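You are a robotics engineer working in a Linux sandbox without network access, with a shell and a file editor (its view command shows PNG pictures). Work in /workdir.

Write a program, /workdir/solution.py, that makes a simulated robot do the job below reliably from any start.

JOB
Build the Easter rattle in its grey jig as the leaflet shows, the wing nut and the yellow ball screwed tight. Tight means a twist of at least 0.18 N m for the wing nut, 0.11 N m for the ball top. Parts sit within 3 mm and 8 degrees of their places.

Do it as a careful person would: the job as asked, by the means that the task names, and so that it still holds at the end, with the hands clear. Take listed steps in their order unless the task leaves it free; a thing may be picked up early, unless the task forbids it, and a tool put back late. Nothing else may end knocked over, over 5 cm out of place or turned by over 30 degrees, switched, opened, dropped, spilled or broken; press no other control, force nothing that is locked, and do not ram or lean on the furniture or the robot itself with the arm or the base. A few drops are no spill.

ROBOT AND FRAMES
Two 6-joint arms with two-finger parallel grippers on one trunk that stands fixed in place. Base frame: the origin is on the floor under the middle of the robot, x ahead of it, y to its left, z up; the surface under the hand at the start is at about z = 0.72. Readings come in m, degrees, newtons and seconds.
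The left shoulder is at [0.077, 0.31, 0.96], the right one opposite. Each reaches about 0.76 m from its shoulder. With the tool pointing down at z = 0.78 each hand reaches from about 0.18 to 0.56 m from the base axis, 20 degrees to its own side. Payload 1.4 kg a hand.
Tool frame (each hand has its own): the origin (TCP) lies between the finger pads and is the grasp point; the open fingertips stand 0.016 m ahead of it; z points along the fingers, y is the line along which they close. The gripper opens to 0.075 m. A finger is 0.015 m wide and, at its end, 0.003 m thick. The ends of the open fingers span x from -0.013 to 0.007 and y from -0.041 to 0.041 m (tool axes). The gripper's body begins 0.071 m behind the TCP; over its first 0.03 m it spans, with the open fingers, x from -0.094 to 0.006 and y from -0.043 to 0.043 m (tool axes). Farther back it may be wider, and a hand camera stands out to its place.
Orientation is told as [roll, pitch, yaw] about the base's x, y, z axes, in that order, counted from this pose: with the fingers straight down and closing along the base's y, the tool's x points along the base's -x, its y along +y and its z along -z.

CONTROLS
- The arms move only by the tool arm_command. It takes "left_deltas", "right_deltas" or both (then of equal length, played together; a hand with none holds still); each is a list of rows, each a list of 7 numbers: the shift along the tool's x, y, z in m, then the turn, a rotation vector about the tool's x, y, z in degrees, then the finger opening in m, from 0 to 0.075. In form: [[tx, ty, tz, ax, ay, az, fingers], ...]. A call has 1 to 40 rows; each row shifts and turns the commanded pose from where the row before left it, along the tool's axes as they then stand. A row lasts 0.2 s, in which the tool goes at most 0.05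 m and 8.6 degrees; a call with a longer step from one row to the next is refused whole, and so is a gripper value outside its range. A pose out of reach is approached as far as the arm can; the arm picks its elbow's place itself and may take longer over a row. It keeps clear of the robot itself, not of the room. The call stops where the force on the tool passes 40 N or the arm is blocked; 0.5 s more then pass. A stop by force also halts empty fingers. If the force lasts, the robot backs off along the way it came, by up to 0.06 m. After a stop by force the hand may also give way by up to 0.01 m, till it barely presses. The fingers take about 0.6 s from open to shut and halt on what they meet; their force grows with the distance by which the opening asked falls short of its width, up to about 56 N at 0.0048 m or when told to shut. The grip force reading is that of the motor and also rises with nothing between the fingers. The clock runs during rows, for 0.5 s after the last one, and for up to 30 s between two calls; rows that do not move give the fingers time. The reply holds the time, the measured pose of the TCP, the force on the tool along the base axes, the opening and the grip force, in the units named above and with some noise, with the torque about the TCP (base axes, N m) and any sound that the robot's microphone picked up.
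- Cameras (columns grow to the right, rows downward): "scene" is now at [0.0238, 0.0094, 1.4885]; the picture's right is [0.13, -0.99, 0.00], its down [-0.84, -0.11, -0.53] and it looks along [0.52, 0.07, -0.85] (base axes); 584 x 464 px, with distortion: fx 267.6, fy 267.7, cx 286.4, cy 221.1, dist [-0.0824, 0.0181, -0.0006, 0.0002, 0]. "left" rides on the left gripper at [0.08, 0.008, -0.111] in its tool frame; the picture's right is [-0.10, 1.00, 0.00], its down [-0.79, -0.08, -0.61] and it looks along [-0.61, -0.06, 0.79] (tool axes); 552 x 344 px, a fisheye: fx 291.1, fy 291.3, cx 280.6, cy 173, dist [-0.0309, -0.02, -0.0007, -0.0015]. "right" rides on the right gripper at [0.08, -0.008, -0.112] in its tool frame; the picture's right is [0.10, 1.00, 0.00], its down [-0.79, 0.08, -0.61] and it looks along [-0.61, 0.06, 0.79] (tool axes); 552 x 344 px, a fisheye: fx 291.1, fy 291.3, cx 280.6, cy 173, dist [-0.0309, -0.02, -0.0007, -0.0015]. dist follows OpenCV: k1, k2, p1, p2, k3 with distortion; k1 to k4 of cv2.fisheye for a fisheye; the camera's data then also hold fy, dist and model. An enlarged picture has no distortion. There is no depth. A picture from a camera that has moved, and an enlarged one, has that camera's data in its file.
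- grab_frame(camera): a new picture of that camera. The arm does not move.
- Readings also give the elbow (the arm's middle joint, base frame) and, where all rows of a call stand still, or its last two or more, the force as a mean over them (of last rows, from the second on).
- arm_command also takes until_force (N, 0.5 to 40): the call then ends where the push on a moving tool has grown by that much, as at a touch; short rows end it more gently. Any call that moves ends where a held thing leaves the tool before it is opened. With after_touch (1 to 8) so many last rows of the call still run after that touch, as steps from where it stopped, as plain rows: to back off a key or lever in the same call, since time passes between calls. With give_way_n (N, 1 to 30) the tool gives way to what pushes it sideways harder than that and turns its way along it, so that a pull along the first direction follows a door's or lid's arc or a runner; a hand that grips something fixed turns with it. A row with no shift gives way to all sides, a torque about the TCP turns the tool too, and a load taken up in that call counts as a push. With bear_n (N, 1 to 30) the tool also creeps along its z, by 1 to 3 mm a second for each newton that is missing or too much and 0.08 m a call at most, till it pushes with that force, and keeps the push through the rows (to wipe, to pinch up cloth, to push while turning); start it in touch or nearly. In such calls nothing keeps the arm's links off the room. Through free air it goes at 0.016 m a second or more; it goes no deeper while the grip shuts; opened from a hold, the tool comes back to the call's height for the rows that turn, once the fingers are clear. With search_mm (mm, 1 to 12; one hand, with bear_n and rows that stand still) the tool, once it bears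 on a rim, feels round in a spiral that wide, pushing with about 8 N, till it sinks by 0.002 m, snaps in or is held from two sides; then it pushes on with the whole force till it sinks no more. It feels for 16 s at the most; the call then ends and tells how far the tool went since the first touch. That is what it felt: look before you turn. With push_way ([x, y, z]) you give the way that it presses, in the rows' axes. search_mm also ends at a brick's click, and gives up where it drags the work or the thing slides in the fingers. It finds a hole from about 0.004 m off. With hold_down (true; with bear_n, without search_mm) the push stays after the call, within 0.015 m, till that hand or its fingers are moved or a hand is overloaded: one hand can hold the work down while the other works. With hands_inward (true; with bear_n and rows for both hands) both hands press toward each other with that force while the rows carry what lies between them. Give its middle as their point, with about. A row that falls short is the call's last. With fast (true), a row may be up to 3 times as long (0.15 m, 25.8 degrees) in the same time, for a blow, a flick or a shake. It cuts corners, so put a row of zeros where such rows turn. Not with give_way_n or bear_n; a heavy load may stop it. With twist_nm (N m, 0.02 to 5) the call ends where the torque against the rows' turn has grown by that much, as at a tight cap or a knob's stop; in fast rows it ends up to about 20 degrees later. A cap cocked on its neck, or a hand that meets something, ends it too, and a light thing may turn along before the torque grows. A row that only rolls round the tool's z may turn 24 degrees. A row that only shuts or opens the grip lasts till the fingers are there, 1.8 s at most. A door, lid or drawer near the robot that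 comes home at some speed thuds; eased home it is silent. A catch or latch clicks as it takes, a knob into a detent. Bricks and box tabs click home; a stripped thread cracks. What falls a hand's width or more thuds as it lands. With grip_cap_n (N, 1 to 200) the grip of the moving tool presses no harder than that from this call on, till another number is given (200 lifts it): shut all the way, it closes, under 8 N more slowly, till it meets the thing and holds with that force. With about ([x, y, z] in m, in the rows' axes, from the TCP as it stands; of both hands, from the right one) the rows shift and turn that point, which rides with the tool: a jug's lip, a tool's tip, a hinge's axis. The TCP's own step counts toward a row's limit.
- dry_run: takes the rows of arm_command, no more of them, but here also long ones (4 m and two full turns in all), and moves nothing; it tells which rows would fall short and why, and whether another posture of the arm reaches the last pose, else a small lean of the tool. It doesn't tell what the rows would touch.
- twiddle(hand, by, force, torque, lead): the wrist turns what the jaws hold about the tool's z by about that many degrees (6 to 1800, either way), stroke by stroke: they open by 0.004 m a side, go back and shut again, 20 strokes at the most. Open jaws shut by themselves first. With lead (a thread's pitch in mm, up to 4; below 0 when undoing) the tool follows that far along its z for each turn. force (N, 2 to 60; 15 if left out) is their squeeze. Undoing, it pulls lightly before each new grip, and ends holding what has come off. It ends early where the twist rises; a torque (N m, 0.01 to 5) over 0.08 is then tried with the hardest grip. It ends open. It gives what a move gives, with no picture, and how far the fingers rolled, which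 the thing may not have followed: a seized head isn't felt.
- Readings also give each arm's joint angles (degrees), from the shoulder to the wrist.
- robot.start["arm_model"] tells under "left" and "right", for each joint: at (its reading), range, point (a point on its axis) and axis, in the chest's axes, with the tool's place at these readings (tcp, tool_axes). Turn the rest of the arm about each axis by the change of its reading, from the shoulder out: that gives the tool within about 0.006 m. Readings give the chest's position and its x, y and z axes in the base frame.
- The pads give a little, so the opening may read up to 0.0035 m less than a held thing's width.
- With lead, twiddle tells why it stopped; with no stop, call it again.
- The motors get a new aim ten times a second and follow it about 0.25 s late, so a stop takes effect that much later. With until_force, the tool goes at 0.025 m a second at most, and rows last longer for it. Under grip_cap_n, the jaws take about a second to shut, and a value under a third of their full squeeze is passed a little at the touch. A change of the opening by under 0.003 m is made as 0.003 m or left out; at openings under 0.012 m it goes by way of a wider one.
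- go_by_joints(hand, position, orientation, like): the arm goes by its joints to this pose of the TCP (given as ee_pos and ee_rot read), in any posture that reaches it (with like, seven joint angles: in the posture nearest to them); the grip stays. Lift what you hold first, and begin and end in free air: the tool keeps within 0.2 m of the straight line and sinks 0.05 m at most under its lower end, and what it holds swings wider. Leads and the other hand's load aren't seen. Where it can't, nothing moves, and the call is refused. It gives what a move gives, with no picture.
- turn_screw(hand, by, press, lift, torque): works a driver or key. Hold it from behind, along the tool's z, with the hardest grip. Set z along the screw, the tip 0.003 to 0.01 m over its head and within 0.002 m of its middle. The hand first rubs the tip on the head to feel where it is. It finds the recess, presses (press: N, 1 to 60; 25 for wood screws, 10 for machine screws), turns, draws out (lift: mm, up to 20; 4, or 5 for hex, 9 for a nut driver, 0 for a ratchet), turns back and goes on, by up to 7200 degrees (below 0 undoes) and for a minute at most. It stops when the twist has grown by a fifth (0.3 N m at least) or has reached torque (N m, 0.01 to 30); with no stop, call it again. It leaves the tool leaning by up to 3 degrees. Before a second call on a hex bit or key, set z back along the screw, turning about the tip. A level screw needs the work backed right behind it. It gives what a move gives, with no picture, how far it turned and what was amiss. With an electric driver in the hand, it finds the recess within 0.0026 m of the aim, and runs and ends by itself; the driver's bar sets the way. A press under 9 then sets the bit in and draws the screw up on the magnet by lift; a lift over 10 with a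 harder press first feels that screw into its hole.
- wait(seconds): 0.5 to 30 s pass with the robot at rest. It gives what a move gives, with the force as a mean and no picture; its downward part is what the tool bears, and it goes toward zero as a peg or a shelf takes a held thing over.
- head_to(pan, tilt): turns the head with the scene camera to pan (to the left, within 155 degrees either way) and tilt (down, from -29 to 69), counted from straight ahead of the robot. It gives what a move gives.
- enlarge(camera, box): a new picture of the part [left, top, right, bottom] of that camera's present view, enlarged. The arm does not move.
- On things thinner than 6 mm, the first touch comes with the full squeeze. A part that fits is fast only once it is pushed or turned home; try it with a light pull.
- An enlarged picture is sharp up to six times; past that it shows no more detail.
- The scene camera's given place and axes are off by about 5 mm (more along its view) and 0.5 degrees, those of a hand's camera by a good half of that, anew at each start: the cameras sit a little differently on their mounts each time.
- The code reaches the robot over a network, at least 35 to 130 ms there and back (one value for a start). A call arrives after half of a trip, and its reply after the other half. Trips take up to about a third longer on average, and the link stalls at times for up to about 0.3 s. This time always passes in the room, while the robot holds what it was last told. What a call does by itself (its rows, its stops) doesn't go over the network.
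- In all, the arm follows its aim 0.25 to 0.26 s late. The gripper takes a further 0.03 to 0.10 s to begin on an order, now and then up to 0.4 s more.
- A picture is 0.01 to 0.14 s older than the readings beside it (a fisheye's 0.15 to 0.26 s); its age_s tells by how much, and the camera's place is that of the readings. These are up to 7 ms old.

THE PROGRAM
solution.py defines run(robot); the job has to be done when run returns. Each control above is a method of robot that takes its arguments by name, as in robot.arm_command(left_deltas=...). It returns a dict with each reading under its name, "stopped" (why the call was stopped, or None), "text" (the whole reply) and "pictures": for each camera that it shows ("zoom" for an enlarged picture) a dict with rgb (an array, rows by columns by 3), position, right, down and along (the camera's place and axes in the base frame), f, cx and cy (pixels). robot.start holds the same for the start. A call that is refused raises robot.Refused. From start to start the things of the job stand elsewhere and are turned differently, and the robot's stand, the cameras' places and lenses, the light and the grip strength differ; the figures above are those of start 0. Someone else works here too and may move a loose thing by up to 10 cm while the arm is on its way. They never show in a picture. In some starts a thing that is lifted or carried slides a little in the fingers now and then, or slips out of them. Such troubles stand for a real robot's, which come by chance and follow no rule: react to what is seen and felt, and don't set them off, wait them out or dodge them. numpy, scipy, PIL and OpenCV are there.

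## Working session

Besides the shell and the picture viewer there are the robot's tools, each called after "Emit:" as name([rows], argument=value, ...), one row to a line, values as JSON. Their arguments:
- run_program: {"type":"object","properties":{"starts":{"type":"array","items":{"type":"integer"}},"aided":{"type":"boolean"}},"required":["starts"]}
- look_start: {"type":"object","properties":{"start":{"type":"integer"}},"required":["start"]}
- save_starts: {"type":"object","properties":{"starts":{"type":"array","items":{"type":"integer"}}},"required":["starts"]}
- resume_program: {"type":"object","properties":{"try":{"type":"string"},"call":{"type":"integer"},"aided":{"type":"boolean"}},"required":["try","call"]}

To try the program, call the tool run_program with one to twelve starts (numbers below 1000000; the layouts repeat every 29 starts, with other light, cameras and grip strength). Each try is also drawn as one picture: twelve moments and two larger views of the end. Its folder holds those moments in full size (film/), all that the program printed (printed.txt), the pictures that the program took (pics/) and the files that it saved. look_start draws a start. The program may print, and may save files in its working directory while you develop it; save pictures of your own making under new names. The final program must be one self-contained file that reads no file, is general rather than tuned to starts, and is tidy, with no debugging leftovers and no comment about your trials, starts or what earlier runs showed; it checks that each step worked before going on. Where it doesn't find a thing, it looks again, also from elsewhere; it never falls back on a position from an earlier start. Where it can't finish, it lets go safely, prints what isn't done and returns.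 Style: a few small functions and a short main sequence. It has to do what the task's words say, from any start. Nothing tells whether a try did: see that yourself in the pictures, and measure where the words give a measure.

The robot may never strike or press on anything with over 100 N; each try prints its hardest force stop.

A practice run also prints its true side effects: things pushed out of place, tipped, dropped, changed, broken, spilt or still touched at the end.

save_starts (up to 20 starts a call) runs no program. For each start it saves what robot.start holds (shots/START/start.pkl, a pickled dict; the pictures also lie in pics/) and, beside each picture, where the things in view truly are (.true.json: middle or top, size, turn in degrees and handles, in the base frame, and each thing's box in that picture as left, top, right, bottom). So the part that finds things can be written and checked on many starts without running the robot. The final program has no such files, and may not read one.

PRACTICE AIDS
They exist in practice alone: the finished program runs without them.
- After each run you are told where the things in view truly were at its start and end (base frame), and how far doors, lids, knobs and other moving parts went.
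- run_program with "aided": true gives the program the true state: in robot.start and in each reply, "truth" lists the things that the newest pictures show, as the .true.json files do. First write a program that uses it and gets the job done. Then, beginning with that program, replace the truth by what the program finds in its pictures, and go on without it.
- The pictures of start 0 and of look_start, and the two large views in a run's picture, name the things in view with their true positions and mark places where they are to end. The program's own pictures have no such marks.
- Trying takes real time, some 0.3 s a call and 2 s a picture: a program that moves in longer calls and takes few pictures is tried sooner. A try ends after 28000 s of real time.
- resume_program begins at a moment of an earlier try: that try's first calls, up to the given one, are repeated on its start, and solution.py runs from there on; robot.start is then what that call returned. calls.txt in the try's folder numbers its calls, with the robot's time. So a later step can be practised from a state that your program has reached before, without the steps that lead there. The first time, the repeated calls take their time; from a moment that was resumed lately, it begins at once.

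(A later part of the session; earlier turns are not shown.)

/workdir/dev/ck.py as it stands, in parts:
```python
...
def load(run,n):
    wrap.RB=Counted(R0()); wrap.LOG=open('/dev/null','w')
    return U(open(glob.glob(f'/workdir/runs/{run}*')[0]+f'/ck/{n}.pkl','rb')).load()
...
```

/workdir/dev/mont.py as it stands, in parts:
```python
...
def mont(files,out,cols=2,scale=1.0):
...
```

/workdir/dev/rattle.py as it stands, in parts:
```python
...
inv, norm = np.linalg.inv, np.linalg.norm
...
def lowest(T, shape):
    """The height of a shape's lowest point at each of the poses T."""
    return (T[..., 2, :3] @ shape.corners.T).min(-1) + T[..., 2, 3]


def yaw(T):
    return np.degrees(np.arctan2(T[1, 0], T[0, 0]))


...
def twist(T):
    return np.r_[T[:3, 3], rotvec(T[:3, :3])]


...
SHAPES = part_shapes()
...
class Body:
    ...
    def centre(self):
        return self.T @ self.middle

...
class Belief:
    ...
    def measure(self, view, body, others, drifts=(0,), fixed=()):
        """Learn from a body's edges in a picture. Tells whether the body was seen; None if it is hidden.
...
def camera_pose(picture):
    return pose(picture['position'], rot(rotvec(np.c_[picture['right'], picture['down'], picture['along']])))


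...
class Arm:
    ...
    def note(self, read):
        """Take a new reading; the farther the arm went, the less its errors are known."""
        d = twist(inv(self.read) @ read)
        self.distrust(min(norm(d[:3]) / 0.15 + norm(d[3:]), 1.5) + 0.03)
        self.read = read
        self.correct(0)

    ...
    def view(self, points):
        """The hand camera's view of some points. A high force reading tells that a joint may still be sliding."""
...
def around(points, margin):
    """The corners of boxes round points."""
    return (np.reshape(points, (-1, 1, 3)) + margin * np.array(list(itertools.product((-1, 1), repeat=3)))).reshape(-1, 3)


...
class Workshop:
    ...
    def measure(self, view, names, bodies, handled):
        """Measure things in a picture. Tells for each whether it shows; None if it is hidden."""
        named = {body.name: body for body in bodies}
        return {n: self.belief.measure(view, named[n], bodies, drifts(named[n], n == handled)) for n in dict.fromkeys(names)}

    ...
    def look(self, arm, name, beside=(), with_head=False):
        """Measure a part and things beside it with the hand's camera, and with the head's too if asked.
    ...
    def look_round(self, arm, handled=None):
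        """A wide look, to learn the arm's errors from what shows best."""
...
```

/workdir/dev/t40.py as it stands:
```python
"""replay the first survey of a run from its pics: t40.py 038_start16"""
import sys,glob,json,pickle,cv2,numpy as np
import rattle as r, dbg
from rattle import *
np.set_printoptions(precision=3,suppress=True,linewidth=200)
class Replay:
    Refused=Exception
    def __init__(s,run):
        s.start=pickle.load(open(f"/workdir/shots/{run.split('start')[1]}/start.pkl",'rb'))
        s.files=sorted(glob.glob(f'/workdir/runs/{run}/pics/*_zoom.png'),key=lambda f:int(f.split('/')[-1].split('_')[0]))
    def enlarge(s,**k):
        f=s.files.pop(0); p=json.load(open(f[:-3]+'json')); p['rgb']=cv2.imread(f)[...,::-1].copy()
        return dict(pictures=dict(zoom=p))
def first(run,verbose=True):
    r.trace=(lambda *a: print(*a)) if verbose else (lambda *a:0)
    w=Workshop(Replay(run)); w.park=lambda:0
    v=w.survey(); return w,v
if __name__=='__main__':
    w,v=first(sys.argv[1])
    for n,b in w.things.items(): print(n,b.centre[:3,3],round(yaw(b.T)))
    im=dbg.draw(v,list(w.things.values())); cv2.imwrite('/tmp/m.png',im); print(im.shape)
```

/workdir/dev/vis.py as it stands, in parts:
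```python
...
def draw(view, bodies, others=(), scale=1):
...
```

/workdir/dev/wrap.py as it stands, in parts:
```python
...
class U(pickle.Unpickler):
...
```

```bash
cd /workdir; ls runs/052_start749 runs/044_start49 runs/044_start49/ck | head -100; cat runs/052_start749/printed.txt runs/052_start924/printed.txt; grep -n "reed\|TROUBLE" runs/044_start49/log.txt | head -60
```

```text
runs/044_start49:
calls.txt
ck
data.pkl
film
film.png
log.txt
printed.txt
solution.py

runs/044_start49/ck:
1000.pkl
1012.pkl
1021.pkl
1034.pkl
1043.pkl
1055.pkl
1064.pkl
1093.pkl
1112.pkl
1140.pkl
1159.pkl
1190.pkl
1209.pkl
1237.pkl
1257.pkl
1312.pkl
1350.pkl
1370.pkl
1385.pkl
140.pkl
1403.pkl
1430.pkl
1440.pkl
1451.pkl
1462.pkl
1474.pkl
1485.pkl
1500.pkl
1524.pkl
1549.pkl
156.pkl
1574.pkl
1598.pkl
1623.pkl
1647.pkl
1686.pkl
217.pkl
231.pkl
249.pkl
335.pkl
348.pkl
35.pkl
437.pkl
443.pkl
46.pkl
473.pkl
520.pkl
533.pkl
595.pkl
61.pkl
615.pkl
616.pkl
643.pkl
656.pkl
673.pkl
723.pkl
739.pkl
758.pkl
764.pkl
781.pkl
793.pkl
797.pkl
813.pkl
828.pkl
844.pkl
883.pkl
894.pkl
906.pkl
919.pkl
929.pkl
943.pkl
953.pkl
966.pkl
976.pkl
991.pkl

runs/052_start749:
calls.txt
film
film.png
pics
printed.txt
solution.py
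Trouble: no grasp reaches the reed
The nut is tight at 0.25 N m.
The ball is tight at 0.20 N m.
The rattle is built.
Trouble: no grasp reaches the reed
The nut is tight at 0.28 N m.
The ball is tight at 0.21 N m.
The rattle is built.
16:[16 11s] search reed 215.2 [-0.  0.  1.]
18:[16 11s]   look head jig 0.76 1.6/0.5; jig 0.75 0.6/0.1; painted 0.85 0.1/0.0; block 0.80 0.1/0.1; ball 0.94 0.2/0.0; rack 0.91 2.2/0.2; plain 0.84 1.8/0.1; rest 0.79 0.6/0.2; cog 0.75 0.0/0.0; handle 0.57 0.2/0.2; reed 0.94 0.0/0.1; nut 0.59 0.0/0.3; plain 0.87 3.1/0.2 missing set()
23:[16 11s] == scout reed
67:[50 91s]   round fingers 0.81 0.0/0.1; jig 0.64 3.0/0.5; handle 0.62 0.9/0.5; rack 0.97 0.3/0.0; reed 0.85 0.1/0.3
569:[437 418s] == plan reed True
570:[437 418s] == pick left reed 1120
574:[441 426s]   round fingers 0.75 0.1/0.0; reed 0.91 2.9/0.8; rack 0.99 0.6/0.1
576:[443 428s]   look f808 fingers 0.61 0.0/0.0; reed* 0.90(0.66) 7.1/3.1
578:[443 428s] == plan reed True
579:[443 428s] == plan reed True
580:[443 428s] == plan reed True
581:[443 428s] == plan reed True
582:[443 428s] == TROUBLE no grasp reaches the reed
589:[455 446s] search reed 70.2 [0. 0. 1.]
590:[455 446s]   look head jig 0.71 0.1/0.0; handle 0.54 2.3/1.2; plain 0.72 1.6/0.2; cog 0.68 2.3/0.2; block 0.86 2.2/0.6; reed! 0.35 0.1/2.3; rack 0.88 1.2/0.0; rest 0.80 1.2/0.4; painted 0.85 0.7/0.2; nut 0.64 0.4/0.1; ball 0.92 0.0/0.0; reed 0.95 0.1/0.1 missing set()
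591:[455 446s] == plan reed True
592:[455 446s] == pick left reed 1119
596:[460 462s]   round fingers 0.73 0.1/0.0; rack 0.99 1.0/0.1; reed 0.83 0.1/0.4
598:[462 464s]   look f829 fingers 0.57 0.0/0.0; reed 0.75 2.3/1.8
600:[464 466s]   look f702 fingers 0.72 0.1/0.1; reed 0.69 3.4/1.3
608:[472 475s]   look f629 reed 0.80 3.4/1.4
609:[473 475s]   lookH f1238 reed 0.78 1.4/0.2
615:[477 483s]   round fingers 0.75 0.0/0.2; reed 0.71 0.2/0.2; jig 0.66 10.8/0.5; rack 0.82 6.2/1.2
618:[480 485s]   look f605 reed 0.66 0.4/0.3; plain 0.88 2.4/0.3; block 0.79 1.1/0.2
619:[481 485s]   lookH f1202 jig 0.74 0.0/0.0; plain 0.78 0.4/0.1; block 0.87 0.3/0.1; cog 0.63 0.2/0.0; reed* 0.83(0.71) 1.2/1.3
622:[484 488s]   look f585 reed 0.55 0.6/1.2; plain 0.98 1.0/0.2; block 0.70 0.8/0.3; cog 0.78 1.3/0.1
623:[485 488s]   lookH f1215 jig 0.73 0.0/0.0; plain 0.75 0.2/0.1; block 0.79 0.2/0.2; cog 0.68 0.2/0.1; reed 0.65 0.1/0.3
624:[485 488s] thread reed 28.2 2.3 32.0 0 [-1.8 -1.1 28.2 -0.6  0.4 -0.1] [0. 0. 0. 0. 0. 0.] true [0.563, 0.19, 0.848] -90.0 1
626:[487 490s]   look f594 reed 0.58 0.3/0.5; plain 0.99 0.2/0.0; block 0.78 0.5/0.5; cog 0.91 0.3/0.2
627:[488 490s]   lookH f1215 jig 0.73 0.0/0.0; plain 0.79 0.0/0.1; block 0.80 0.1/0.2; cog 0.71 0.1/0.1; reed 0.78 0.2/0.3
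628:[488 490s] thread reed 31.1 2.2 32.0 1 [ 1.4  1.  31.1 -0.1 -0.4 -0.4] [1.1 0.6 0.  0.1 0.  0. ] true [0.566, 0.192, 0.851] -90.0 0
630:[490 491s]   look f590 reed 0.58 0.2/0.4; plain 0.99 0.1/0.1; block 0.79 0.4/0.3; cog 0.83 0.3/0.1
631:[491 491s]   lookH f1227 jig 0.72 0.0/0.0; plain 0.79 0.0/0.1; block 0.81 0.2/0.1; cog 0.66 0.1/0.0; reed 0.78 0.2/0.3
632:[491 491s] thread reed 29.2 1.0 32.0 2 [ 0.2  1.  29.2  0.1  0.2 -0. ] [0.2 0.  0.  0.1 0.  0. ] true [0.565, 0.192, 0.849] -90.0 1
634:[493 493s]   look f590 reed 0.69 0.2/0.4; plain 0.97 0.5/0.1; block 0.77 0.3/0.2; cog 0.85 0.5/0.1
635:[494 493s]   lookH f1215 jig 0.72 0.0/0.0; plain 0.78 0.1/0.1; block 0.83 0.1/0.0; cog 0.69 0.1/0.1; reed 0.75 0.2/0.4
636:[494 493s] thread reed 29.2 1.0 32.0 3 [-0.8 -0.5 29.2  0.   0.3  0.1] [ 0.1 -0.5  0.   0.1  0.   0. ] true [0.564, 0.191, 0.849] -90.0 1
638:[496 495s]   look f588 reed 0.65 0.1/0.4; plain 0.98 0.4/0.1; block 0.79 0.4/0.4; cog 0.85 0.6/0.3
639:[497 495s]   lookH f1228 jig 0.73 0.0/0.0; plain 0.74 0.1/0.1; block 0.83 0.0/0.2; cog 0.64 0.3/0.1; reed 0.73 0.2/0.4
640:[497 495s] thread reed 23.9 0.7 25.2 0 [-0.3 -0.4 23.9 -0.   0.1 -0.1] [ 0.5 -0.2  0.   0.1  0.   0. ] true [0.564, 0.191, 0.844] -90.0 1
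642:[499 496s]   look f588 reed 0.64 0.1/0.4; plain 0.97 0.9/0.1; block 0.79 0.3/0.4; cog 0.86 0.9/0.3
643:[500 496s]   lookH f1229 jig 0.71 0.0/0.0; plain 0.77 0.2/0.1; block 0.87 0.3/0.3; cog 0.55 0.4/0.1; reed 0.78 0.2/0.4
644:[500 496s] thread reed 17.8 0.5 19.9 0 [-0.  -0.2 17.8  0.   0.2 -0.4] [0.6 0.1 0.  0.1 0.  0. ] true [0.564, 0.191, 0.838] -90.0 1
646:[502 498s]   look f588 reed 0.70 0.0/0.3; plain 0.74 0.3/0.1; block 0.76 0.9/0.1; cog 0.88 0.2/0.2
647:[503 498s]   lookH f1254 jig 0.72 0.0/0.0; plain 0.75 0.4/0.1; block 0.84 0.1/0.2; cog 0.58 0.3/0.1; reed 0.80 0.1/0.3
648:[503 498s] thread reed 12.9 0.6 13.8 0 [-0.3 -0.3 12.9  0.3  0.1  0.2] [0.4 0.2 0.  0.1 0.  0. ] true [0.565, 0.191, 0.833] -89.0 1
650:[505 500s]   look f587 reed 0.51 0.3/0.9; plain 0.68 0.2/0.0; block 0.76 0.4/0.2; cog 0.87 0.4/0.3
651:[506 500s]   lookH f1254 jig 0.71 0.0/0.0; plain 0.78 0.2/0.1; block 0.84 0.1/0.1; cog 0.59 0.3/0.1; reed* 0.69(0.58) 0.5/1.0
652:[506 500s] thread reed 9.7 0.8 8.9 0 [-0.4 -0.   9.7  1.5  0.9  0.2] [0.4 0.3 0.  0.1 0.  0. ] true [0.565, 0.191, 0.829] -89.0 1
654:[508 502s]   look f585 reed! 0.38 1.1/1.6; block 0.83 1.0/0.2; cog 0.81 1.6/0.2
655:[509 502s]   lookH f1268 jig 0.71 0.0/0.0; plain 0.72 1.2/0.2; block 0.75 1.7/0.4; cog 0.47 1.4/0.2; reed 0.77 0.6/1.3
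656:[509 502s] thread reed 3.1 1.2 5.7 0 [-0.3  0.3  3.1  0.9  0.7  0.7] [ 0.5  0.3  0.  -0.5 -0.3  0. ] true [0.564, 0.189, 0.822] -90.0 2
658:[511 504s]   look f594 reed! 0.30 1.1/1.2; block 0.77 0.8/0.3; cog 0.81 0.9/0.5
659:[512 504s]   lookH f1268 jig 0.73 0.0/0.0; plain 0.83 0.5/0.1; block 0.81 0.5/0.0; cog 0.58 0.7/0.0; reed 0.79 0.1/0.2
660:[512 504s] thread reed 3.0 1.0 -0.9 0 [-0.3 -0.1  3.  -0.4 -0.1  0.6] [ 0.5  0.   0.  -0.8 -0.4 -0.1] true [0.564, 0.189, 0.822] -90.0 3
662:[514 505s]   look f591 reed! 0.28 1.4/1.3; block 0.74 0.5/0.0; cog 0.81 1.0/0.3
663:[515 505s]   lookH f1268 jig 0.73 0.0/0.0; plain 0.82 0.1/0.1; block 0.81 0.4/0.1; cog 0.57 0.7/0.1; reed 0.73 0.2/0.1
664:[515 505s] thread reed 3.1 0.8 -2.9 0 [-0.2 -0.1  3.1 -0.5 -0.5  0.3] [ 0.6  0.1  0.  -0.8 -0.4 -0.2] true [0.564, 0.189, 0.822] -90.0 3
668:[519 510s]   look f728 plain 0.75 1.1/0.3; block 0.80 1.0/0.4; cog 0.81 0.4/0.0; reed 0.74 3.5/4.4
669:[520 510s]   lookH f1269 jig 0.72 0.0/0.0; plain 0.75 0.1/0.1; block 0.86 0.3/0.1; cog 0.60 0.3/0.1; reed 0.42 1.9/2.4
```

```bash
cd /workdir/dev; export PYTHONPATH=.:$PYTHONPATH OMP_NUM_THREADS=1 OPENBLAS_NUM_THREADS=1; cat wrap.py; cat > t47.py <<'E'
import sys,wrap
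from rattle import *
import rattle as r
np.set_printoptions(precision=3,suppress=True,linewidth=200)
wrap.RB=type('R',(),dict(n=0,t=0))()
for ck in sys.argv[2:]:
    w,x=wrap.U(open(f'/workdir/runs/{sys.argv[1]}/ck/{ck}.pkl','rb')).load()
    print(ck,list(w.things),w.done)
    J=w.things['jig'].T
    for n in ('rack','reed'):
        if n in w.things: print(n,(inv(J)@w.things[n].T)[:3].ravel())
    if 'reed' in w.things: print('reed in rack',twist(inv(w.things['rack'].T)@w.things['reed'].T)*1000)
E
python t47.py 044_start49 437 443 473
```

```text
"""dev wrapper: logging, overlays, checkpoints"""
import pickle,time,os,sys,traceback
import numpy as np,cv2
import rattle as r, dbg
from rattle import *
np.set_printoptions(precision=1,suppress=True,linewidth=220)
LOG=None
class Counted:
    def __init__(s,robot,n=0): s._r=robot; s.n=n; s.start=robot.start; s.Refused=robot.Refused; s.truth={}; s.t=0
    def __getattr__(s,k):
        f=getattr(s._r,k)
        def g(**a):
            s.n+=1; x=f(**a); s.t=x.get('time_s',s.t)
            for t in (x.get('truth') or []): s.truth[t['name']]=t
            new={q:x[q] for q in x if q not in s.start and q not in ('truth','pictures') and not any(z in q for z in ('mean force','joints allow','times; it'))}
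            if new: log('NEWKEY',new)
            s.last=x; return x
        return g
RB=None
def log(*a):
    global LOG
    if LOG is None: LOG=open('log.txt','a',buffering=1)
    print(f'[{RB.n} {RB.t:.0f}s]',*a,file=LOG)
def md(d): return np.r_[d[:3]*1000,np.degrees(d[3:])]
def trace(tag,*a): log(tag,*[md(x) if isinstance(x,np.ndarray) and x.shape==(6,) else round(x*1000,1) if isinstance(x,float) else x for x in a])
def trace2(tag,*a):
    trace(tag,*a)
    if 'TROUBLE' in tag: save(W,'trouble')
r.trace=trace2
TN=dict(nut='wing nut',ball='ball top',handle='rattle handle',plain='plain cheek',cog='cog wheel',block='slotted end block',reed='wooden reed',painted='painted cheek')
def TRUTH(n):
    t=RB.truth.get(TN[n]); return f"true {t['centre']} {t['yaw']} {t['tilt']}" if t else ''
r.TRUTH=TRUTH
SC=[];DATA=[]
import atexit
def dump(): pickle.dump(DATA,open('data.pkl','wb'))
def NOTE(body,fits,best,seen):
    s,d,_=fits[best]
    if s: SC.append(f"{body.name}{'' if seen else '!'}{'*' if best else ''} {s:.2f}{f'({fits[0][0]:.2f})' if best else ''} {norm(d[:3])*1000:.1f}/{np.degrees(norm(d[3:])):.1f}")
r.NOTE=NOTE
_view=Arm.view
def view(self,points):
    v=_view(self,points); r._view=v
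    return v
Arm.view=view
_look=Workshop.measure
def look(self,v,names,bodies,handled):
    if not v.camera.arm: keep(0,v)
    SC.clear(); x=_look(self,v,names,bodies,handled)
    os.makedirs('ov',exist_ok=True)
    cv2.imwrite(f'ov/{RB.n:04d}.jpg',dbg.draw(v,[b for b in bodies if b.name]),[1,90])
    log('  look' if v.camera.arm else '  lookH',f'f{v.f:.0f}','; '.join(SC)); return x
def keep(side,v):
    return
    os.makedirs('lk',exist_ok=True)
    with open(f'lk/{RB.n}.pkl','wb') as f: P(f).dump((W,side,cv2.imencode('.jpg',v.rgb,[1,96])[1].tobytes(),v.f,v.c))
_hv=Workshop.head_view
def head_view(self,*a):
    v=_hv(self,*a); keep(0,v); return v
Workshop.head_view=head_view
Workshop.measure=look
_send=Arm.send
def send(self,aims,*a,**k):
    try: _send(self,aims,*a,**k)
    finally: logsend(self,aims)
def logsend(self,aims,k={}):
    n=self.name; R=self.reply; x=R['stopped'] or ' '.join(l[-110:] for l in R['text'].split('\n') if ': ' not in l[:28] and 'joints allow' not in l)
    lead=np.r_[(self.aim-self.read)[:3,3]*1000,np.degrees(rotvec(self.aim[:3,:3]@self.read[:3,:3].T))]
    log('  ',n[0],len(aims),'at',self.tool[:3,3]*1000,'lead',lead,'F',np.array(R[n+'_ft_force']),'M',np.array(R[n+'_wrist_torque'])*100,f"w{self.width*1000:.1f} g{R[n+'_grip_force']:.0f}",x or '',{k:v for k,v in k.items() if k!='rest'} or '',R.get('sound') or '')
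    DATA.append((RB.n,self.side,self.aim,self.read,R[n+'_ft_force'],R[n+'_wrist_torque'],bool(self.held)))
Arm.send=send
for nm in ('scout','plan','pick','set_down','thread_on','screw','recover'):
    def mk(nm,f):
        def g(self,*a,**k):
            log('==',nm,*[x if isinstance(x,(str,int,np.integer)) else getattr(x,'name','') for x in a]); return f(self,*a,**k)
        return g
    if hasattr(Workshop,nm): setattr(Workshop,nm,mk(nm,getattr(Workshop,nm)))
_lr=Workshop.look_round
def look_round(self,arm,*a):
    SC.clear(); x=_lr(self,arm,*a); v=r._view; os.makedirs('ov',exist_ok=True)
    cv2.imwrite(f'ov/{RB.n:04d}.jpg',dbg.draw(v,[*self.things.values(),arm.jaws]),[1,90])
    log('  round','; '.join(SC)); return x
Workshop.look_round=look_round
class P(pickle.Pickler):
    def persistent_id(s,o):
        if o is RB: return 'robot'
        if isinstance(o,np.ndarray) and o.dtype==np.uint8 and o.ndim==3: return o.shape
        if isinstance(o,Shape):
            for k,v in SHAPES.items():
                if v is o: return k
class U(pickle.Unpickler):
    def persistent_load(s,k): return RB if k=='robot' else np.zeros(k,np.uint8) if isinstance(k,tuple) else SHAPES[k]
def save(w,tag='',**extra):
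    os.makedirs('ck',exist_ok=True)
    with open(f'ck/{RB.n}.pkl','wb') as f: P(f).dump((w,extra))
    log('CHECKPOINT',RB.n,tag)
def begin(robot,ck=None):
    global RB,W
    RB=Counted(robot,ck[1] if ck else 0)
    W,x=U(open(f'/workdir/runs/{ck[0]}/ck/{ck[1]}.pkl','rb')).load() if ck else (Workshop(RB),{})
    return W,x
r.SAVE=save

_sv=Workshop.survey
def survey(self):
    log('== survey'); SC.clear(); v=_sv(self); os.makedirs('ov',exist_ok=True)
    cv2.imwrite(f'ov/{RB.n:04d}.jpg',dbg.draw(v,list(self.things.values())),[1,90])
    log('  look head','; '.join(SC),'missing',set(SHAPES)-set(self.things)); return v
Workshop.survey=survey
def main(robot,ck=None,most=8,steps=60,hook=None):
    w,x=begin(robot,ck); t0=time.time(); cls=r.Workshop
    def first(robot): r.Workshop=cls; return w
    r.MOST_MISHAPS,r.MOST_STEPS=most,steps
    try:
        if hook: hook(w,x)
        r.Workshop=first; r.run(RB)
    except Exception: log(traceback.format_exc()); print(traceback.format_exc()[-300:])
    print(f'real {time.time()-t0:.0f}s cpu {time.process_time():.0f}s'); dump()
437 ['jig', 'painted', 'block', 'ball', 'rack', 'plain', 'rest', 'handle', 'reed', 'nut', 'cog'] ['handle', 'plain', 'cog', 'block']
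rack [-0.988 -0.151  0.002  0.298  0.151 -0.988  0.001 -0.132  0.002  0.001  1.     0.001]
reed [ 0.988  0.155 -0.003  0.338 -0.155  0.988 -0.007 -0.108  0.002  0.007  1.     0.022]
reed in rack [ -36.419  -29.859   21.017    6.381   12.912 3137.453]
443 ['jig', 'block', 'rack', 'plain', 'rest', 'handle', 'cog', 'painted', 'nut', 'ball'] ['handle', 'plain', 'cog', 'block']
rack [-0.988 -0.152  0.002  0.298  0.152 -0.988  0.001 -0.132  0.002  0.001  1.     0.001]
473 ['jig', 'block', 'rack', 'plain', 'rest', 'handle', 'cog', 'painted', 'nut', 'ball', 'reed'] ['handle', 'plain', 'cog', 'block']
rack [-0.988 -0.152  0.002  0.299  0.152 -0.988  0.001 -0.133  0.002  0.001  1.     0.001]
reed [ 0.989  0.147  0.001  0.338 -0.147  0.988 -0.048 -0.108 -0.008  0.047  0.999  0.056]
reed in rack [  -35.065   -30.835    54.449     9.1     -75.689 -3135.724]
```

```bash
cd /workdir; sed -n 415,450p runs/052_start749/calls.txt | cut -c1-220; ls runs/052_start749/pics | sed -n '1,400p' | tr '\n' ' ' | cut -c1-1500; cat dev/final.py dev/build.py
```

```text
415 407.5 s enlarge
416 409.5 s arm_command
417 409.6 s enlarge
418 411.3 s arm_command
419 412.2 s arm_command
420 413.7 s arm_command
421 415.9 s arm_command
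422 415.9 s enlarge
423 418.8 s arm_command
424 422.7 s arm_command
425 423.7 s arm_command
426 423.8 s enlarge
427 426.0 s arm_command
428 426.0 s enlarge
429 426.5 s enlarge
430 428.1 s arm_command
431 428.1 s enlarge
432 428.7 s enlarge
433 429.9 s arm_command
434 430.6 s arm_command
435 430.7 s enlarge
436 431.2 s enlarge
437 432.4 s arm_command
438 432.4 s enlarge
439 433.0 s enlarge
440 434.1 s arm_command
441 434.2 s enlarge
442 434.7 s enlarge
443 435.9 s arm_command
444 435.9 s enlarge
445 436.4 s enlarge
446 437.6 s arm_command
447 437.6 s enlarge
448 438.2 s enlarge
449 439.3 s arm_command
450 439.4 s enlarge
000_left.json 000_left.png 000_right.json 000_right.png 000_scene.json 000_scene.png 009_zoom.json 009_zoom.png 010_zoom.json 010_zoom.png 011_zoom.json 011_zoom.png 012_zoom.json 012_zoom.png 013_zoom.json 013_zoom.png 014_zoom.json 014_zoom.png 015_zoom.json 015_zoom.png 016_zoom.json 016_zoom.png 017_zoom.json 017_zoom.png 018_zoom.json 018_zoom.png 024_zoom.json 024_zoom.png 026_zoom.json 026_zoom.png 028_zoom.json 028_zoom.png 038_zoom.json 038_zoom.png 043_zoom.json 043_zoom.png 045_zoom.json 045_zoom.png 046_zoom.json 046_zoom.png 048_zoom.json 048_zoom.png 049_zoom.json 049_zoom.png 052_zoom.json 052_zoom.png 053_zoom.json 053_zoom.png 055_zoom.json 055_zoom.png 056_zoom.json 056_zoom.png 058_zoom.json 058_zoom.png 059_zoom.json 059_zoom.png 062_zoom.json 062_zoom.png 063_zoom.json 063_zoom.png 066_zoom.json 066_zoom.png 067_zoom.json 067_zoom.png 069_zoom.json 069_zoom.png 070_zoom.json 070_zoom.png 072_zoom.json 072_zoom.png 073_zoom.json 073_zoom.png 076_zoom.json 076_zoom.png 077_zoom.json 077_zoom.png 080_zoom.json 080_zoom.png 081_zoom.json 081_zoom.png 083_zoom.json 083_zoom.png 084_zoom.json 084_zoom.png 087_zoom.json 087_zoom.png 088_zoom.json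 088_zoom.png 090_zoom.json 090_zoom.png 091_zoom.json 091_zoom.png 093_zoom.json 093_zoom.png 094_zoom.json 094_zoom.png 096_zoom.json 096_zoom.png 097_zoom.json 097_zoom.png 099_zoom.json 099_zoom.png 1000_zoom.json 1000_zoom.png 100_zoom.json 100_zoom.png 1018_zoom.json 1018_zoom.png 1019_zoom.json 1019_zoom.png 103_z
"""rattle.py without the development hooks -> solution.py"""
import re,sys
s=open('/workdir/dev/rattle.py').read()
s=s[:s.index('\n\ndef SAVE(')]
s=''.join(l for l in s.splitlines(True) if not re.match(r'\s*(SAVE|trace|NOTE)\(',l))
a="            self.try_poses(view, 'plain', [T], (6, 6, 3), 2)\n        return view\n"; assert a in s
s=s.replace(a,a.replace("        return view\n",""))
assert not re.search(r'SAVE|trace|TRUTH|NOTE',s)
open(sys.argv[1] if len(sys.argv)>1 else '/workdir/solution.py','w').write(s); compile(s,'x','exec')
import glob
open('/workdir/dev/rattle.py','w').write(''.join(open(f).read() for f in sorted(glob.glob('/workdir/src/[a-z]_*.py'))))
```

```bash
cd /workdir/runs/052_start749/pics; ls | grep zoom.png | sort -n | awk -F_ '$1>=410 && $1<=460' | tr '\n' ' '; cd ../../052_start924/pics; echo; ls | grep zoom.png | sort -n | awk -F_ '$1>=495 && $1<=570' | tr '\n' ' '; cat /workdir/dev/mont.py
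```

```text
410_zoom.png 411_zoom.png 414_zoom.png 415_zoom.png 419_zoom.png 420_zoom.png 428_zoom.png 431_zoom.png 435_zoom.png 436_zoom.png 437_zoom.png 438_zoom.png 439_zoom.png 440_zoom.png 441_zoom.png 442_zoom.png 447_zoom.png 449_zoom.png 451_zoom.png 456_zoom.png 
495_zoom.png 497_zoom.png 498_zoom.png 502_zoom.png 503_zoom.png 507_zoom.png 509_zoom.png 517_zoom.png 519_zoom.png 527_zoom.png 530_zoom.png 537_zoom.png 542_zoom.png 543_zoom.png 544_zoom.png 545_zoom.png 546_zoom.png 547_zoom.png 548_zoom.png 549_zoom.png 553_zoom.png 555_zoom.png 557_zoom.png 566_zoom.png 567_zoom.png import sys, cv2, numpy as np
def mont(files,out,cols=2,scale=1.0):
    ims=[cv2.imread(f) if isinstance(f,str) else f for f in files]
    if scale!=1: ims=[cv2.resize(i,None,fx=scale,fy=scale,interpolation=cv2.INTER_AREA if scale<1 else cv2.INTER_CUBIC) for i in ims]
    h=max(i.shape[0] for i in ims); w=max(i.shape[1] for i in ims)
    rows=(len(ims)+cols-1)//cols
    M=np.zeros((rows*h,cols*w,3),np.uint8)
    for k,i in enumerate(ims):
        M[k//cols*h:k//cols*h+i.shape[0],k%cols*w:k%cols*w+i.shape[1]]=i
    cv2.imwrite(out,M)
if __name__=='__main__':
    mont(sys.argv[4:],sys.argv[1],int(sys.argv[2]),float(sys.argv[3]))
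```

```bash
cd /workdir/runs; python ../dev/mont.py /tmp/m.png 3 0.8 052_start749/pics/{428,431}_zoom.png 052_start924/pics/{507,509,517,519,527,530,537}_zoom.png
```

```text
(no output)
```

View /tmp/m.png

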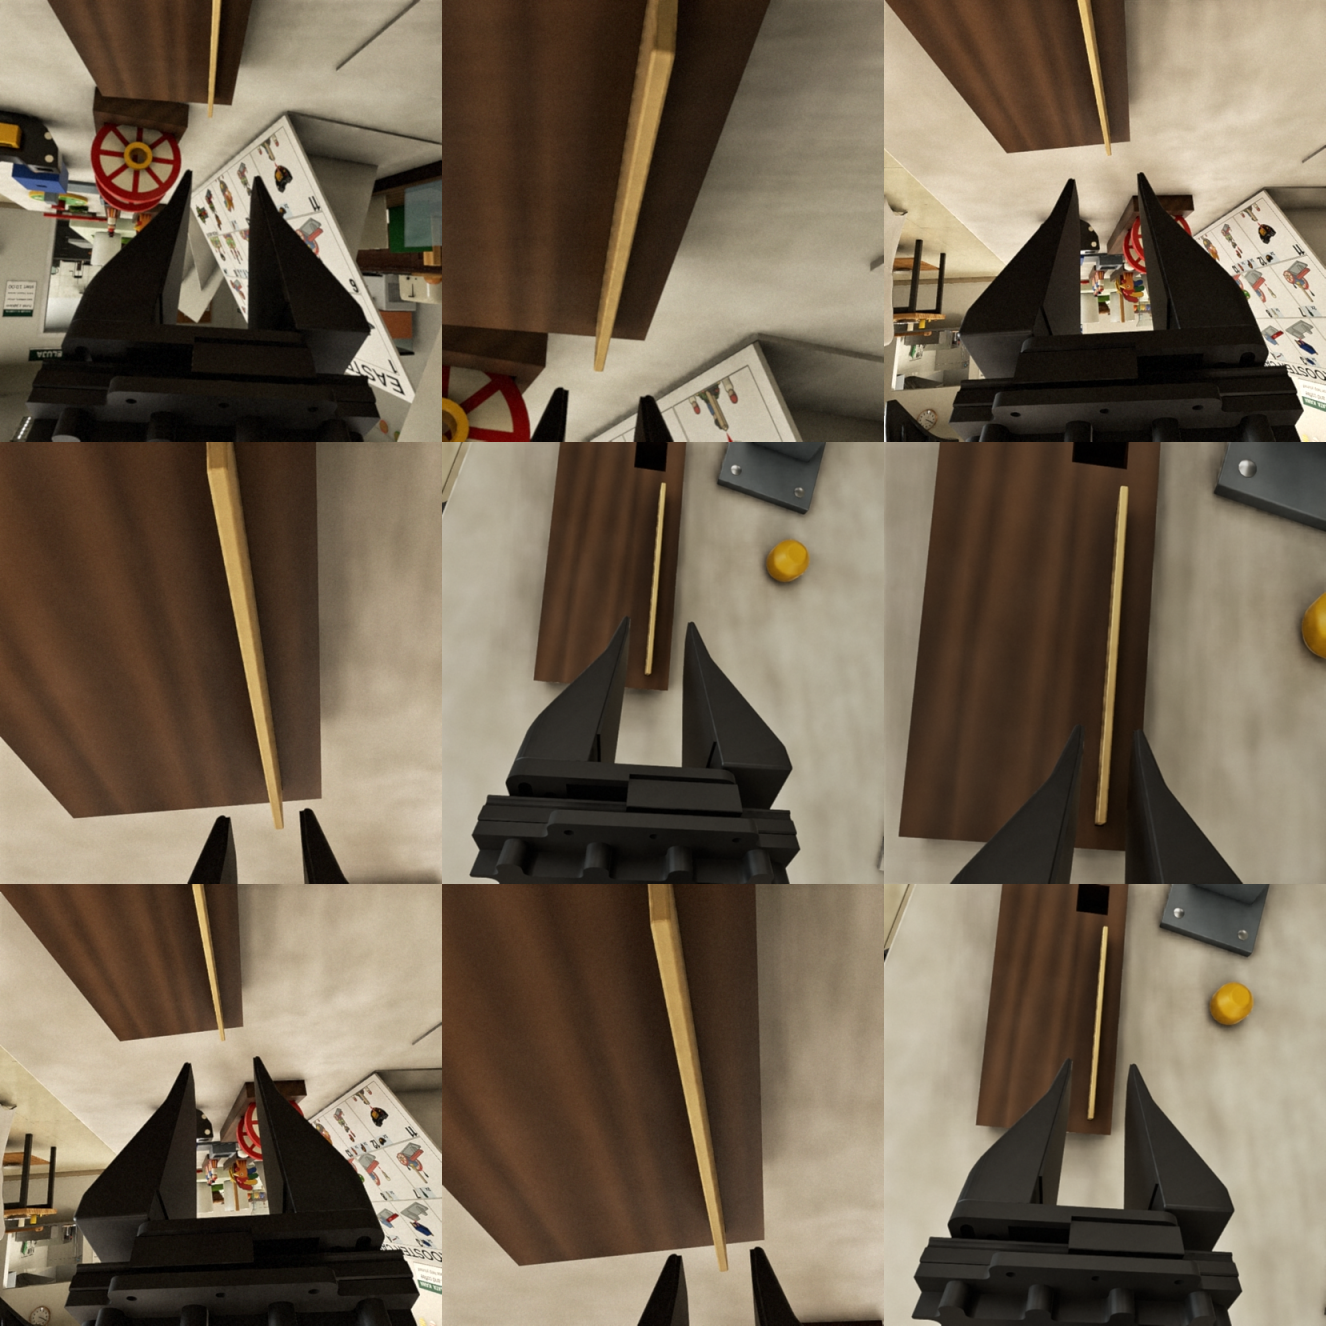

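Emit:
save_starts(starts=[749,924,840])

```text
shots/749: start.pkl, pics/000_scene.true.json, pics/000_right.true.json, pics/000_left.true.json
shots/924: start.pkl, pics/000_scene.true.json, pics/000_right.true.json, pics/000_left.true.json
shots/840: start.pkl, pics/000_scene.true.json, pics/000_right.true.json, pics/000_left.true.json
```

```bash
cd /workdir; grep -n "reed\|rack" src/a_geometry.py; cat dev/dbg.py; sed -n 60,150p src/a_geometry.py
```

```text
204:        rack=Shape(prism(oblong(-110, 110, -45, 45), 0, 30)),
214:        reed=Shape(prism(oblong(-65, 65, -1.5, 1.5), 0, 24, rounding=0.15)),
import cv2,numpy as np
import rattle as r
def draw(view,bodies,others=()):
    img=view.rgb[...,::-1].copy()
    for body in bodies:
        X,uv,normal=r.outline(view,body,[b for b in [*bodies,*others] if b is not body],4)
        if not len(X): continue
        at,clear=r.edge_offsets(view,uv,normal,4)
        good=(np.minimum(2*clear,1)*np.exp(-(at/1.8)**2)).max(1)>0.4
        for p,g in zip(uv,good): cv2.circle(img,tuple(np.round(p*16).astype(int)),12,(255,255,0) if g else (255,0,255),-1,cv2.LINE_AA,4)
    return img


def lowest(T, shape):
    """The height of a shape's lowest point at each of the poses T."""
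    return (T[..., 2, :3] @ shape.corners.T).min(-1) + T[..., 2, 3]


def yaw(T):
    return np.degrees(np.arctan2(T[1, 0], T[0, 0]))


def dot(a, b):
    return (a * b).sum(-1)


def unit(v):
    return v / np.maximum(norm(v, axis=-1, keepdims=True), 1e-12)


def twist(T):
    return np.r_[T[:3, 3], rotvec(T[:3, :3])]


def untwist(d):
    return pose(d[:3], rot(d[3:]))


def adjoint(T):
    """Carries a small shift and turn from the frame T into the frame that T is given in."""
    R = T[:3, :3]
    return np.block([[R, np.cross(T[:3, 3], R.T).T], [np.zeros((3, 3)), R]])


def doubt(mm, degrees):
    """The covariance of a pose with these standard errors."""
    return np.diag(np.r_[np.broadcast_to(mm, 3) / 1000, np.radians(np.broadcast_to(degrees, 3))] ** 2)


# ---------------------------------------------------------------- shapes (drawn in mm)

SIDEWAYS = np.array([[0, 0, 1], [1, 0, 0], [0, 1, 0]], float)
FACING = rx(90)


def circle(r, x=0, y=0, n=24):
    a = np.arange(n) * 2 * np.pi / n
    return np.c_[x + r * np.cos(a), y + r * np.sin(a)]


def oblong(x0, x1, y0, y1, r=0):
    if not r:
        return np.array([[x1, y1], [x0, y1], [x0, y0], [x1, y0]], float)
    arcs = circle(r, n=16)[np.add.outer(4 * np.arange(4), np.arange(5)) % 16]
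    return (oblong(x0 + r, x1 - r, y0 + r, y1 - r)[:, None] + arcs).reshape(-1, 2)


def square(width, r=0):
    return oblong(-width / 2, width / 2, -width / 2, width / 2, r)


def loft(levels, hole=False, R=np.eye(3), rounding=0):
    """Edges, triangles and triangle signs of a body through (outline, height) levels."""
    a = np.array([np.c_[xy, np.full(len(xy), z)] for xy, z in levels]) @ R.T / 1000
    b = np.roll(a, -1, 1)
    sign = -1 if hole else 1
    side = sign * unit(np.cross(b[1:] - a[:-1], a[1:] - b[:-1]))
    cap = np.tile(R[:, 2], (1, a.shape[1], 1))
    faces = np.concatenate([-cap, side, cap])
    edges = np.concatenate([np.stack([a, b, faces[:-1], faces[1:], (faces[:-1] + faces[1:]) * rounding / 1000], 2),
                            np.stack([a[:-1], a[1:], np.roll(side, 1, 1), side, 0 * side], 2)])
    tris = [np.stack([a[:-1], b[:-1], b[1:], side], 2), np.stack([a[:-1], b[1:], a[1:], side], 2)]
    signs = [np.ones(2 * side[..., 0].size)]
    for k, normal in ((0, -cap[0]), (-1, cap[0])):
        mid = np.tile(a[k].mean(0), (a.shape[1], 1))
        tris.append(np.stack([mid, a[k], b[k], normal], 1))
        signs.append(sign * np.sign(np.cross(a[k] - mid, b[k] - mid) @ R[:, 2]))
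    return edges.reshape(-1, 5, 3), np.concatenate([t.reshape(-1, 4, 3) for t in tris]), np.concatenate(signs)


def prism(xy, z0, z1, **more):
    return loft([(xy, z0), (xy, z1)], **more)


def turned(profile, x=0, y=0, n=24):
    return loft([(circle(r, x, y, n), z) for r, z in profile])


def bore(r, x, y, depth):
    return prism(circle(r, x, y), 0, depth, hole=True)
```

```bash
cd /workdir/dev; export PYTHONPATH=.:$PYTHONPATH OMP_NUM_THREADS=1 OPENBLAS_NUM_THREADS=1; cat > t48.py <<'E'
"""replay the reed's approach: t48.py run side pic pic"""
import sys,copy,os,t40
from t40 import *
run,side=sys.argv[1],int(sys.argv[2])
w,v=first(run,False)
def md(d): return np.r_[d[:3]*1000,np.degrees(d[3:])].round(1)
r.NOTE=lambda body,fits,best,seen: print('    ',body.name,[(round(f[0],2),md(f[1]).tolist()) for f in fits],best,seen)
for n in ('handle','plain','cog','block'): del w.things[n]
def rel():
    T=inv(w.things['rack'].T)@w.things['reed'].T
    print('  reed in rack',T[:3,3]*1000,'tilt',np.degrees(T[2,:2]),'yaw',round(yaw(T),1),'low',round(lowest(T,SHAPES['reed'])*1000,1))
def at(n):
    f=f'/workdir/runs/{run}/pics/{n}_zoom.png'; w.robot.files=[f]
    arm.note(camera_pose(json.load(open(f[:-3]+'json')))@inv(arm.mount))
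arm=w.arms[side]; arm.reply=dict(arm.reply); arm.reply[arm.name+'_width']=0.027
rel(); ims=[]
for k,n in enumerate(sys.argv[3:]):
    at(n); print(n)
    if k%2==0:
        arm.reply[arm.name+'_width']=0.027
        v=arm.view(around(w.things['reed'].centre[:3,3],.05))
        if k==0:
            w.belief.measure(v,arm.jaws,[]); w.belief.measure(v,w.things['rack'],[*w.things.values(),arm.jaws])
        at(n); v=w.look_round(arm,'reed')
    else:
        arm.reply[arm.name+'_width']=0.015
        v=arm.view(around(w.things['reed'].centre[:3,3],.05)); at(n)
        w.look(arm,'reed',['fingers']+['rack']*bool(os.environ.get('RACK')))
    rel(); ims.append(dbg.draw(v,[w.things['rack'],w.things['reed'],arm.jaws]))
import mont; mont.mont(ims,'/tmp/m.png',2,1.2)
E
python t48.py 052_start749 -1 428 431; python t48.py 052_start924 -1 507 509
```

```text
  reed in rack [-35.103 -29.951  20.989] tilt [-0.285  0.137] yaw -179.8 low 20.7
428
     fingers [(np.float64(0.56), [0.6, -0.1, 1.2, 0.1, 0.1, -0.0])] 0 True
     rack [(np.float64(0.88), [-6.9, 9.5, 6.2, 2.1, 1.8, 1.3])] 0 True
     fingers [(np.float64(0.76), [0.1, -0.0, -0.2, 0.0, 0.0, 0.0])] 0 True
     rack [(np.float64(0.95), [0.4, 0.3, -0.4, 0.0, 0.2, -0.0])] 0 True
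     reed [(np.float64(0.97), [-0.1, -0.2, 0.0, 0.0, -0.0, -0.0])] 0 True
  reed in rack [-35.085 -29.842  21.023] tilt [-0.301  0.145] yaw -179.8 low 20.7
431
     fingers [(np.float64(0.58), [0.1, 0.0, -0.0, 0.0, 0.1, 0.0])] 0 True
     reed [(np.float64(0.41), [-3.7, 2.1, -1.8, 1.3, -2.0, -0.2]), (np.float64(0.86), [-3.2, 2.2, -4.3, 0.3, -1.0, -0.1])] 1 True
  reed in rack [-32.665 -32.301  17.387] tilt [0.347 0.58 ] yaw -179.9 low 17.0
  reed in rack [35.053 29.993 20.996] tilt [-0.014  0.145] yaw 0.0 low 21.0
507
     fingers [(np.float64(0.21), [2.5, 3.2, -3.9, 1.0, 0.0, -0.4])] 0 False
     rack [(np.float64(0.96), [0.2, -8.8, 2.5, -1.3, -0.7, 2.5])] 0 True
     fingers [(np.float64(0.29), [-0.1, 5.2, 3.0, 0.4, 0.0, -0.2])] 0 False
     reed [(np.float64(0.94), [-0.2, -0.3, -0.1, -0.3, 0.1, 0.2])] 0 True
     rack [(np.float64(0.99), [-0.2, 0.1, 0.0, 0.1, -0.0, 0.0])] 0 True
  reed in rack [34.991 29.704 21.02 ] tilt [-0.207 -0.145] yaw 0.1 low 20.8
509
     fingers [(np.float64(0.54), [0.1, 2.0, 2.9, 0.1, 0.1, -0.0])] 0 True
     reed [(np.float64(0.73), [0.7, -0.2, -1.2, 1.3, -1.1, 0.1]), (np.float64(0.86), [5.6, -0.7, -4.8, 1.1, -2.8, 0.3])] 1 True
  reed in rack [40.866 29.421 16.721] tilt [2.488 1.048] yaw 0.4 low 13.9
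```

View /tmp/m.png

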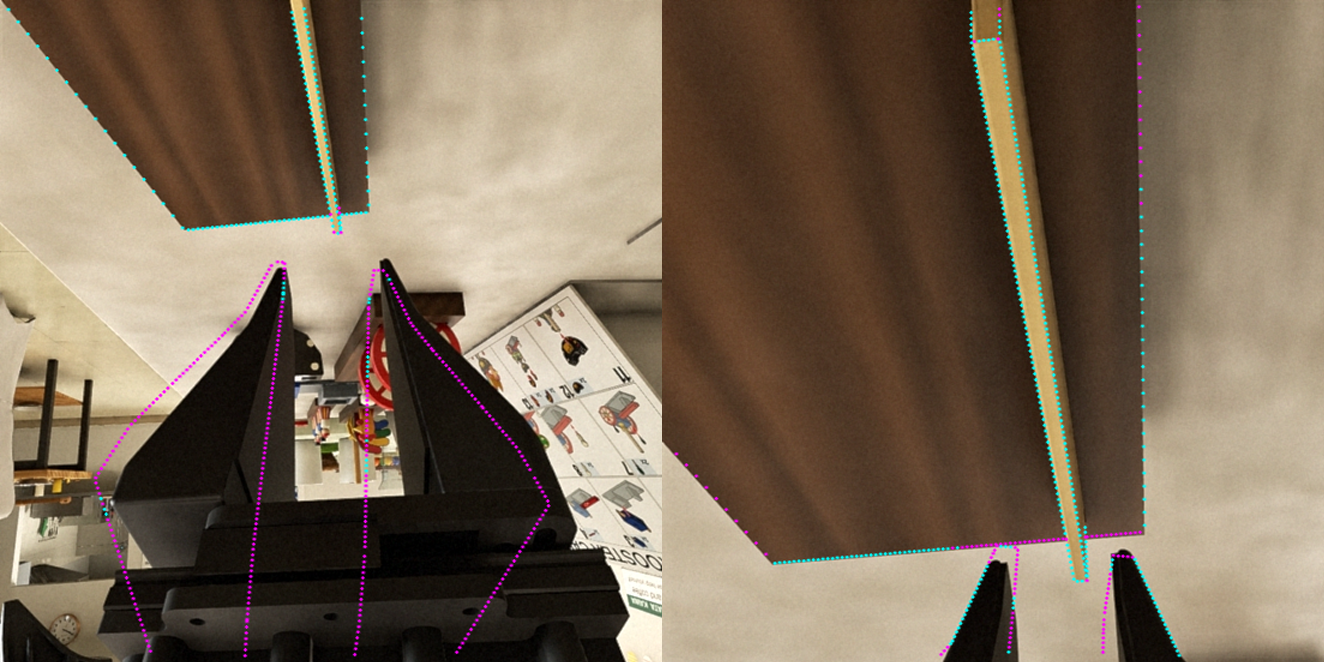

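```bash
cd /workdir/dev; export PYTHONPATH=.:$PYTHONPATH OMP_NUM_THREADS=1 OPENBLAS_NUM_THREADS=1; RACK=1 python t48.py 052_start749 -1 428 431; cp /tmp/m.png /tmp/a.png;  RACK=1 python t48.py 052_start924 -1 507 509 527 530; python mont.py /tmp/m.png 1 0.75 /tmp/a.png /tmp/m.png
```

```text
  reed in rack [-35.103 -29.951  20.989] tilt [-0.285  0.137] yaw -179.8 low 20.7
428
     fingers [(np.float64(0.56), [0.6, -0.1, 1.2, 0.1, 0.1, -0.0])] 0 True
     rack [(np.float64(0.88), [-6.9, 9.5, 6.2, 2.1, 1.8, 1.3])] 0 True
     fingers [(np.float64(0.76), [0.1, -0.0, -0.2, 0.0, 0.0, 0.0])] 0 True
     rack [(np.float64(0.95), [0.4, 0.3, -0.4, 0.0, 0.2, -0.0])] 0 True
     reed [(np.float64(0.97), [-0.1, -0.2, 0.0, 0.0, -0.0, -0.0])] 0 True
  reed in rack [-35.085 -29.842  21.023] tilt [-0.301  0.145] yaw -179.8 low 20.7
431
     fingers [(np.float64(0.58), [0.1, 0.0, -0.0, 0.0, 0.1, 0.0])] 0 True
     rack [(np.float64(0.88), [2.5, -1.3, -2.4, 0.2, -0.6, 0.4])] 0 True
     reed [(np.float64(0.81), [-2.3, 0.8, -1.0, -0.0, -1.0, -0.1])] 0 True
  reed in rack [-35.137 -29.907  20.907] tilt [-0.147  0.28 ] yaw -179.9 low 20.7
  reed in rack [35.053 29.993 20.996] tilt [-0.014  0.145] yaw 0.0 low 21.0
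507
     fingers [(np.float64(0.21), [2.5, 3.2, -3.9, 1.0, 0.0, -0.4])] 0 False
     rack [(np.float64(0.96), [0.2, -8.8, 2.5, -1.3, -0.7, 2.5])] 0 True
     fingers [(np.float64(0.29), [-0.1, 5.2, 3.0, 0.4, 0.0, -0.2])] 0 False
     reed [(np.float64(0.94), [-0.2, -0.3, -0.1, -0.3, 0.1, 0.2])] 0 True
     rack [(np.float64(0.99), [-0.2, 0.1, 0.0, 0.1, -0.0, 0.0])] 0 True
  reed in rack [34.991 29.704 21.02 ] tilt [-0.207 -0.145] yaw 0.1 low 20.8
509
     fingers [(np.float64(0.54), [0.1, 2.0, 2.9, 0.1, 0.1, -0.0])] 0 True
     rack [(np.float64(0.99), [-0.2, -0.4, 0.1, 0.2, -0.2, 0.1])] 0 True
     reed [(np.float64(0.73), [0.4, 0.1, -0.8, 1.5, -0.7, 0.0]), (np.float64(0.9), [5.7, -0.4, -4.9, 1.2, -2.4, 0.3])] 1 True
  reed in rack [41.102 29.715 16.267] tilt [2.179 1.089] yaw 0.3 low 13.8
527
     fingers [(np.float64(0.1), [0.4, 1.0, -0.3, 0.2, -0.4, -0.2])] 0 False
     reed [(np.float64(0.83), [-0.6, 2.0, 0.5, 0.1, 0.2, 0.0])] 0 True
     rack [(np.float64(0.97), [-0.6, -0.0, 0.1, -0.1, 0.2, 0.1])] 0 True
  reed in rack [41.031 29.991 16.372] tilt [2.113 0.928] yaw 0.3 low 14.0
530
     fingers [(np.float64(0.43), [0.2, 0.0, -0.6, 0.1, 0.0, -0.1])] 0 True
     rack [(np.float64(0.99), [0.0, -0.2, 0.2, -0.1, -0.1, 0.2])] 0 True
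     reed [(np.float64(0.88), [0.8, -0.2, -1.1, -0.3, -0.5, 0.1])] 0 True
  reed in rack [42.162 29.687 15.45 ] tilt [2.512 0.624] yaw 0.3 low 12.6
```

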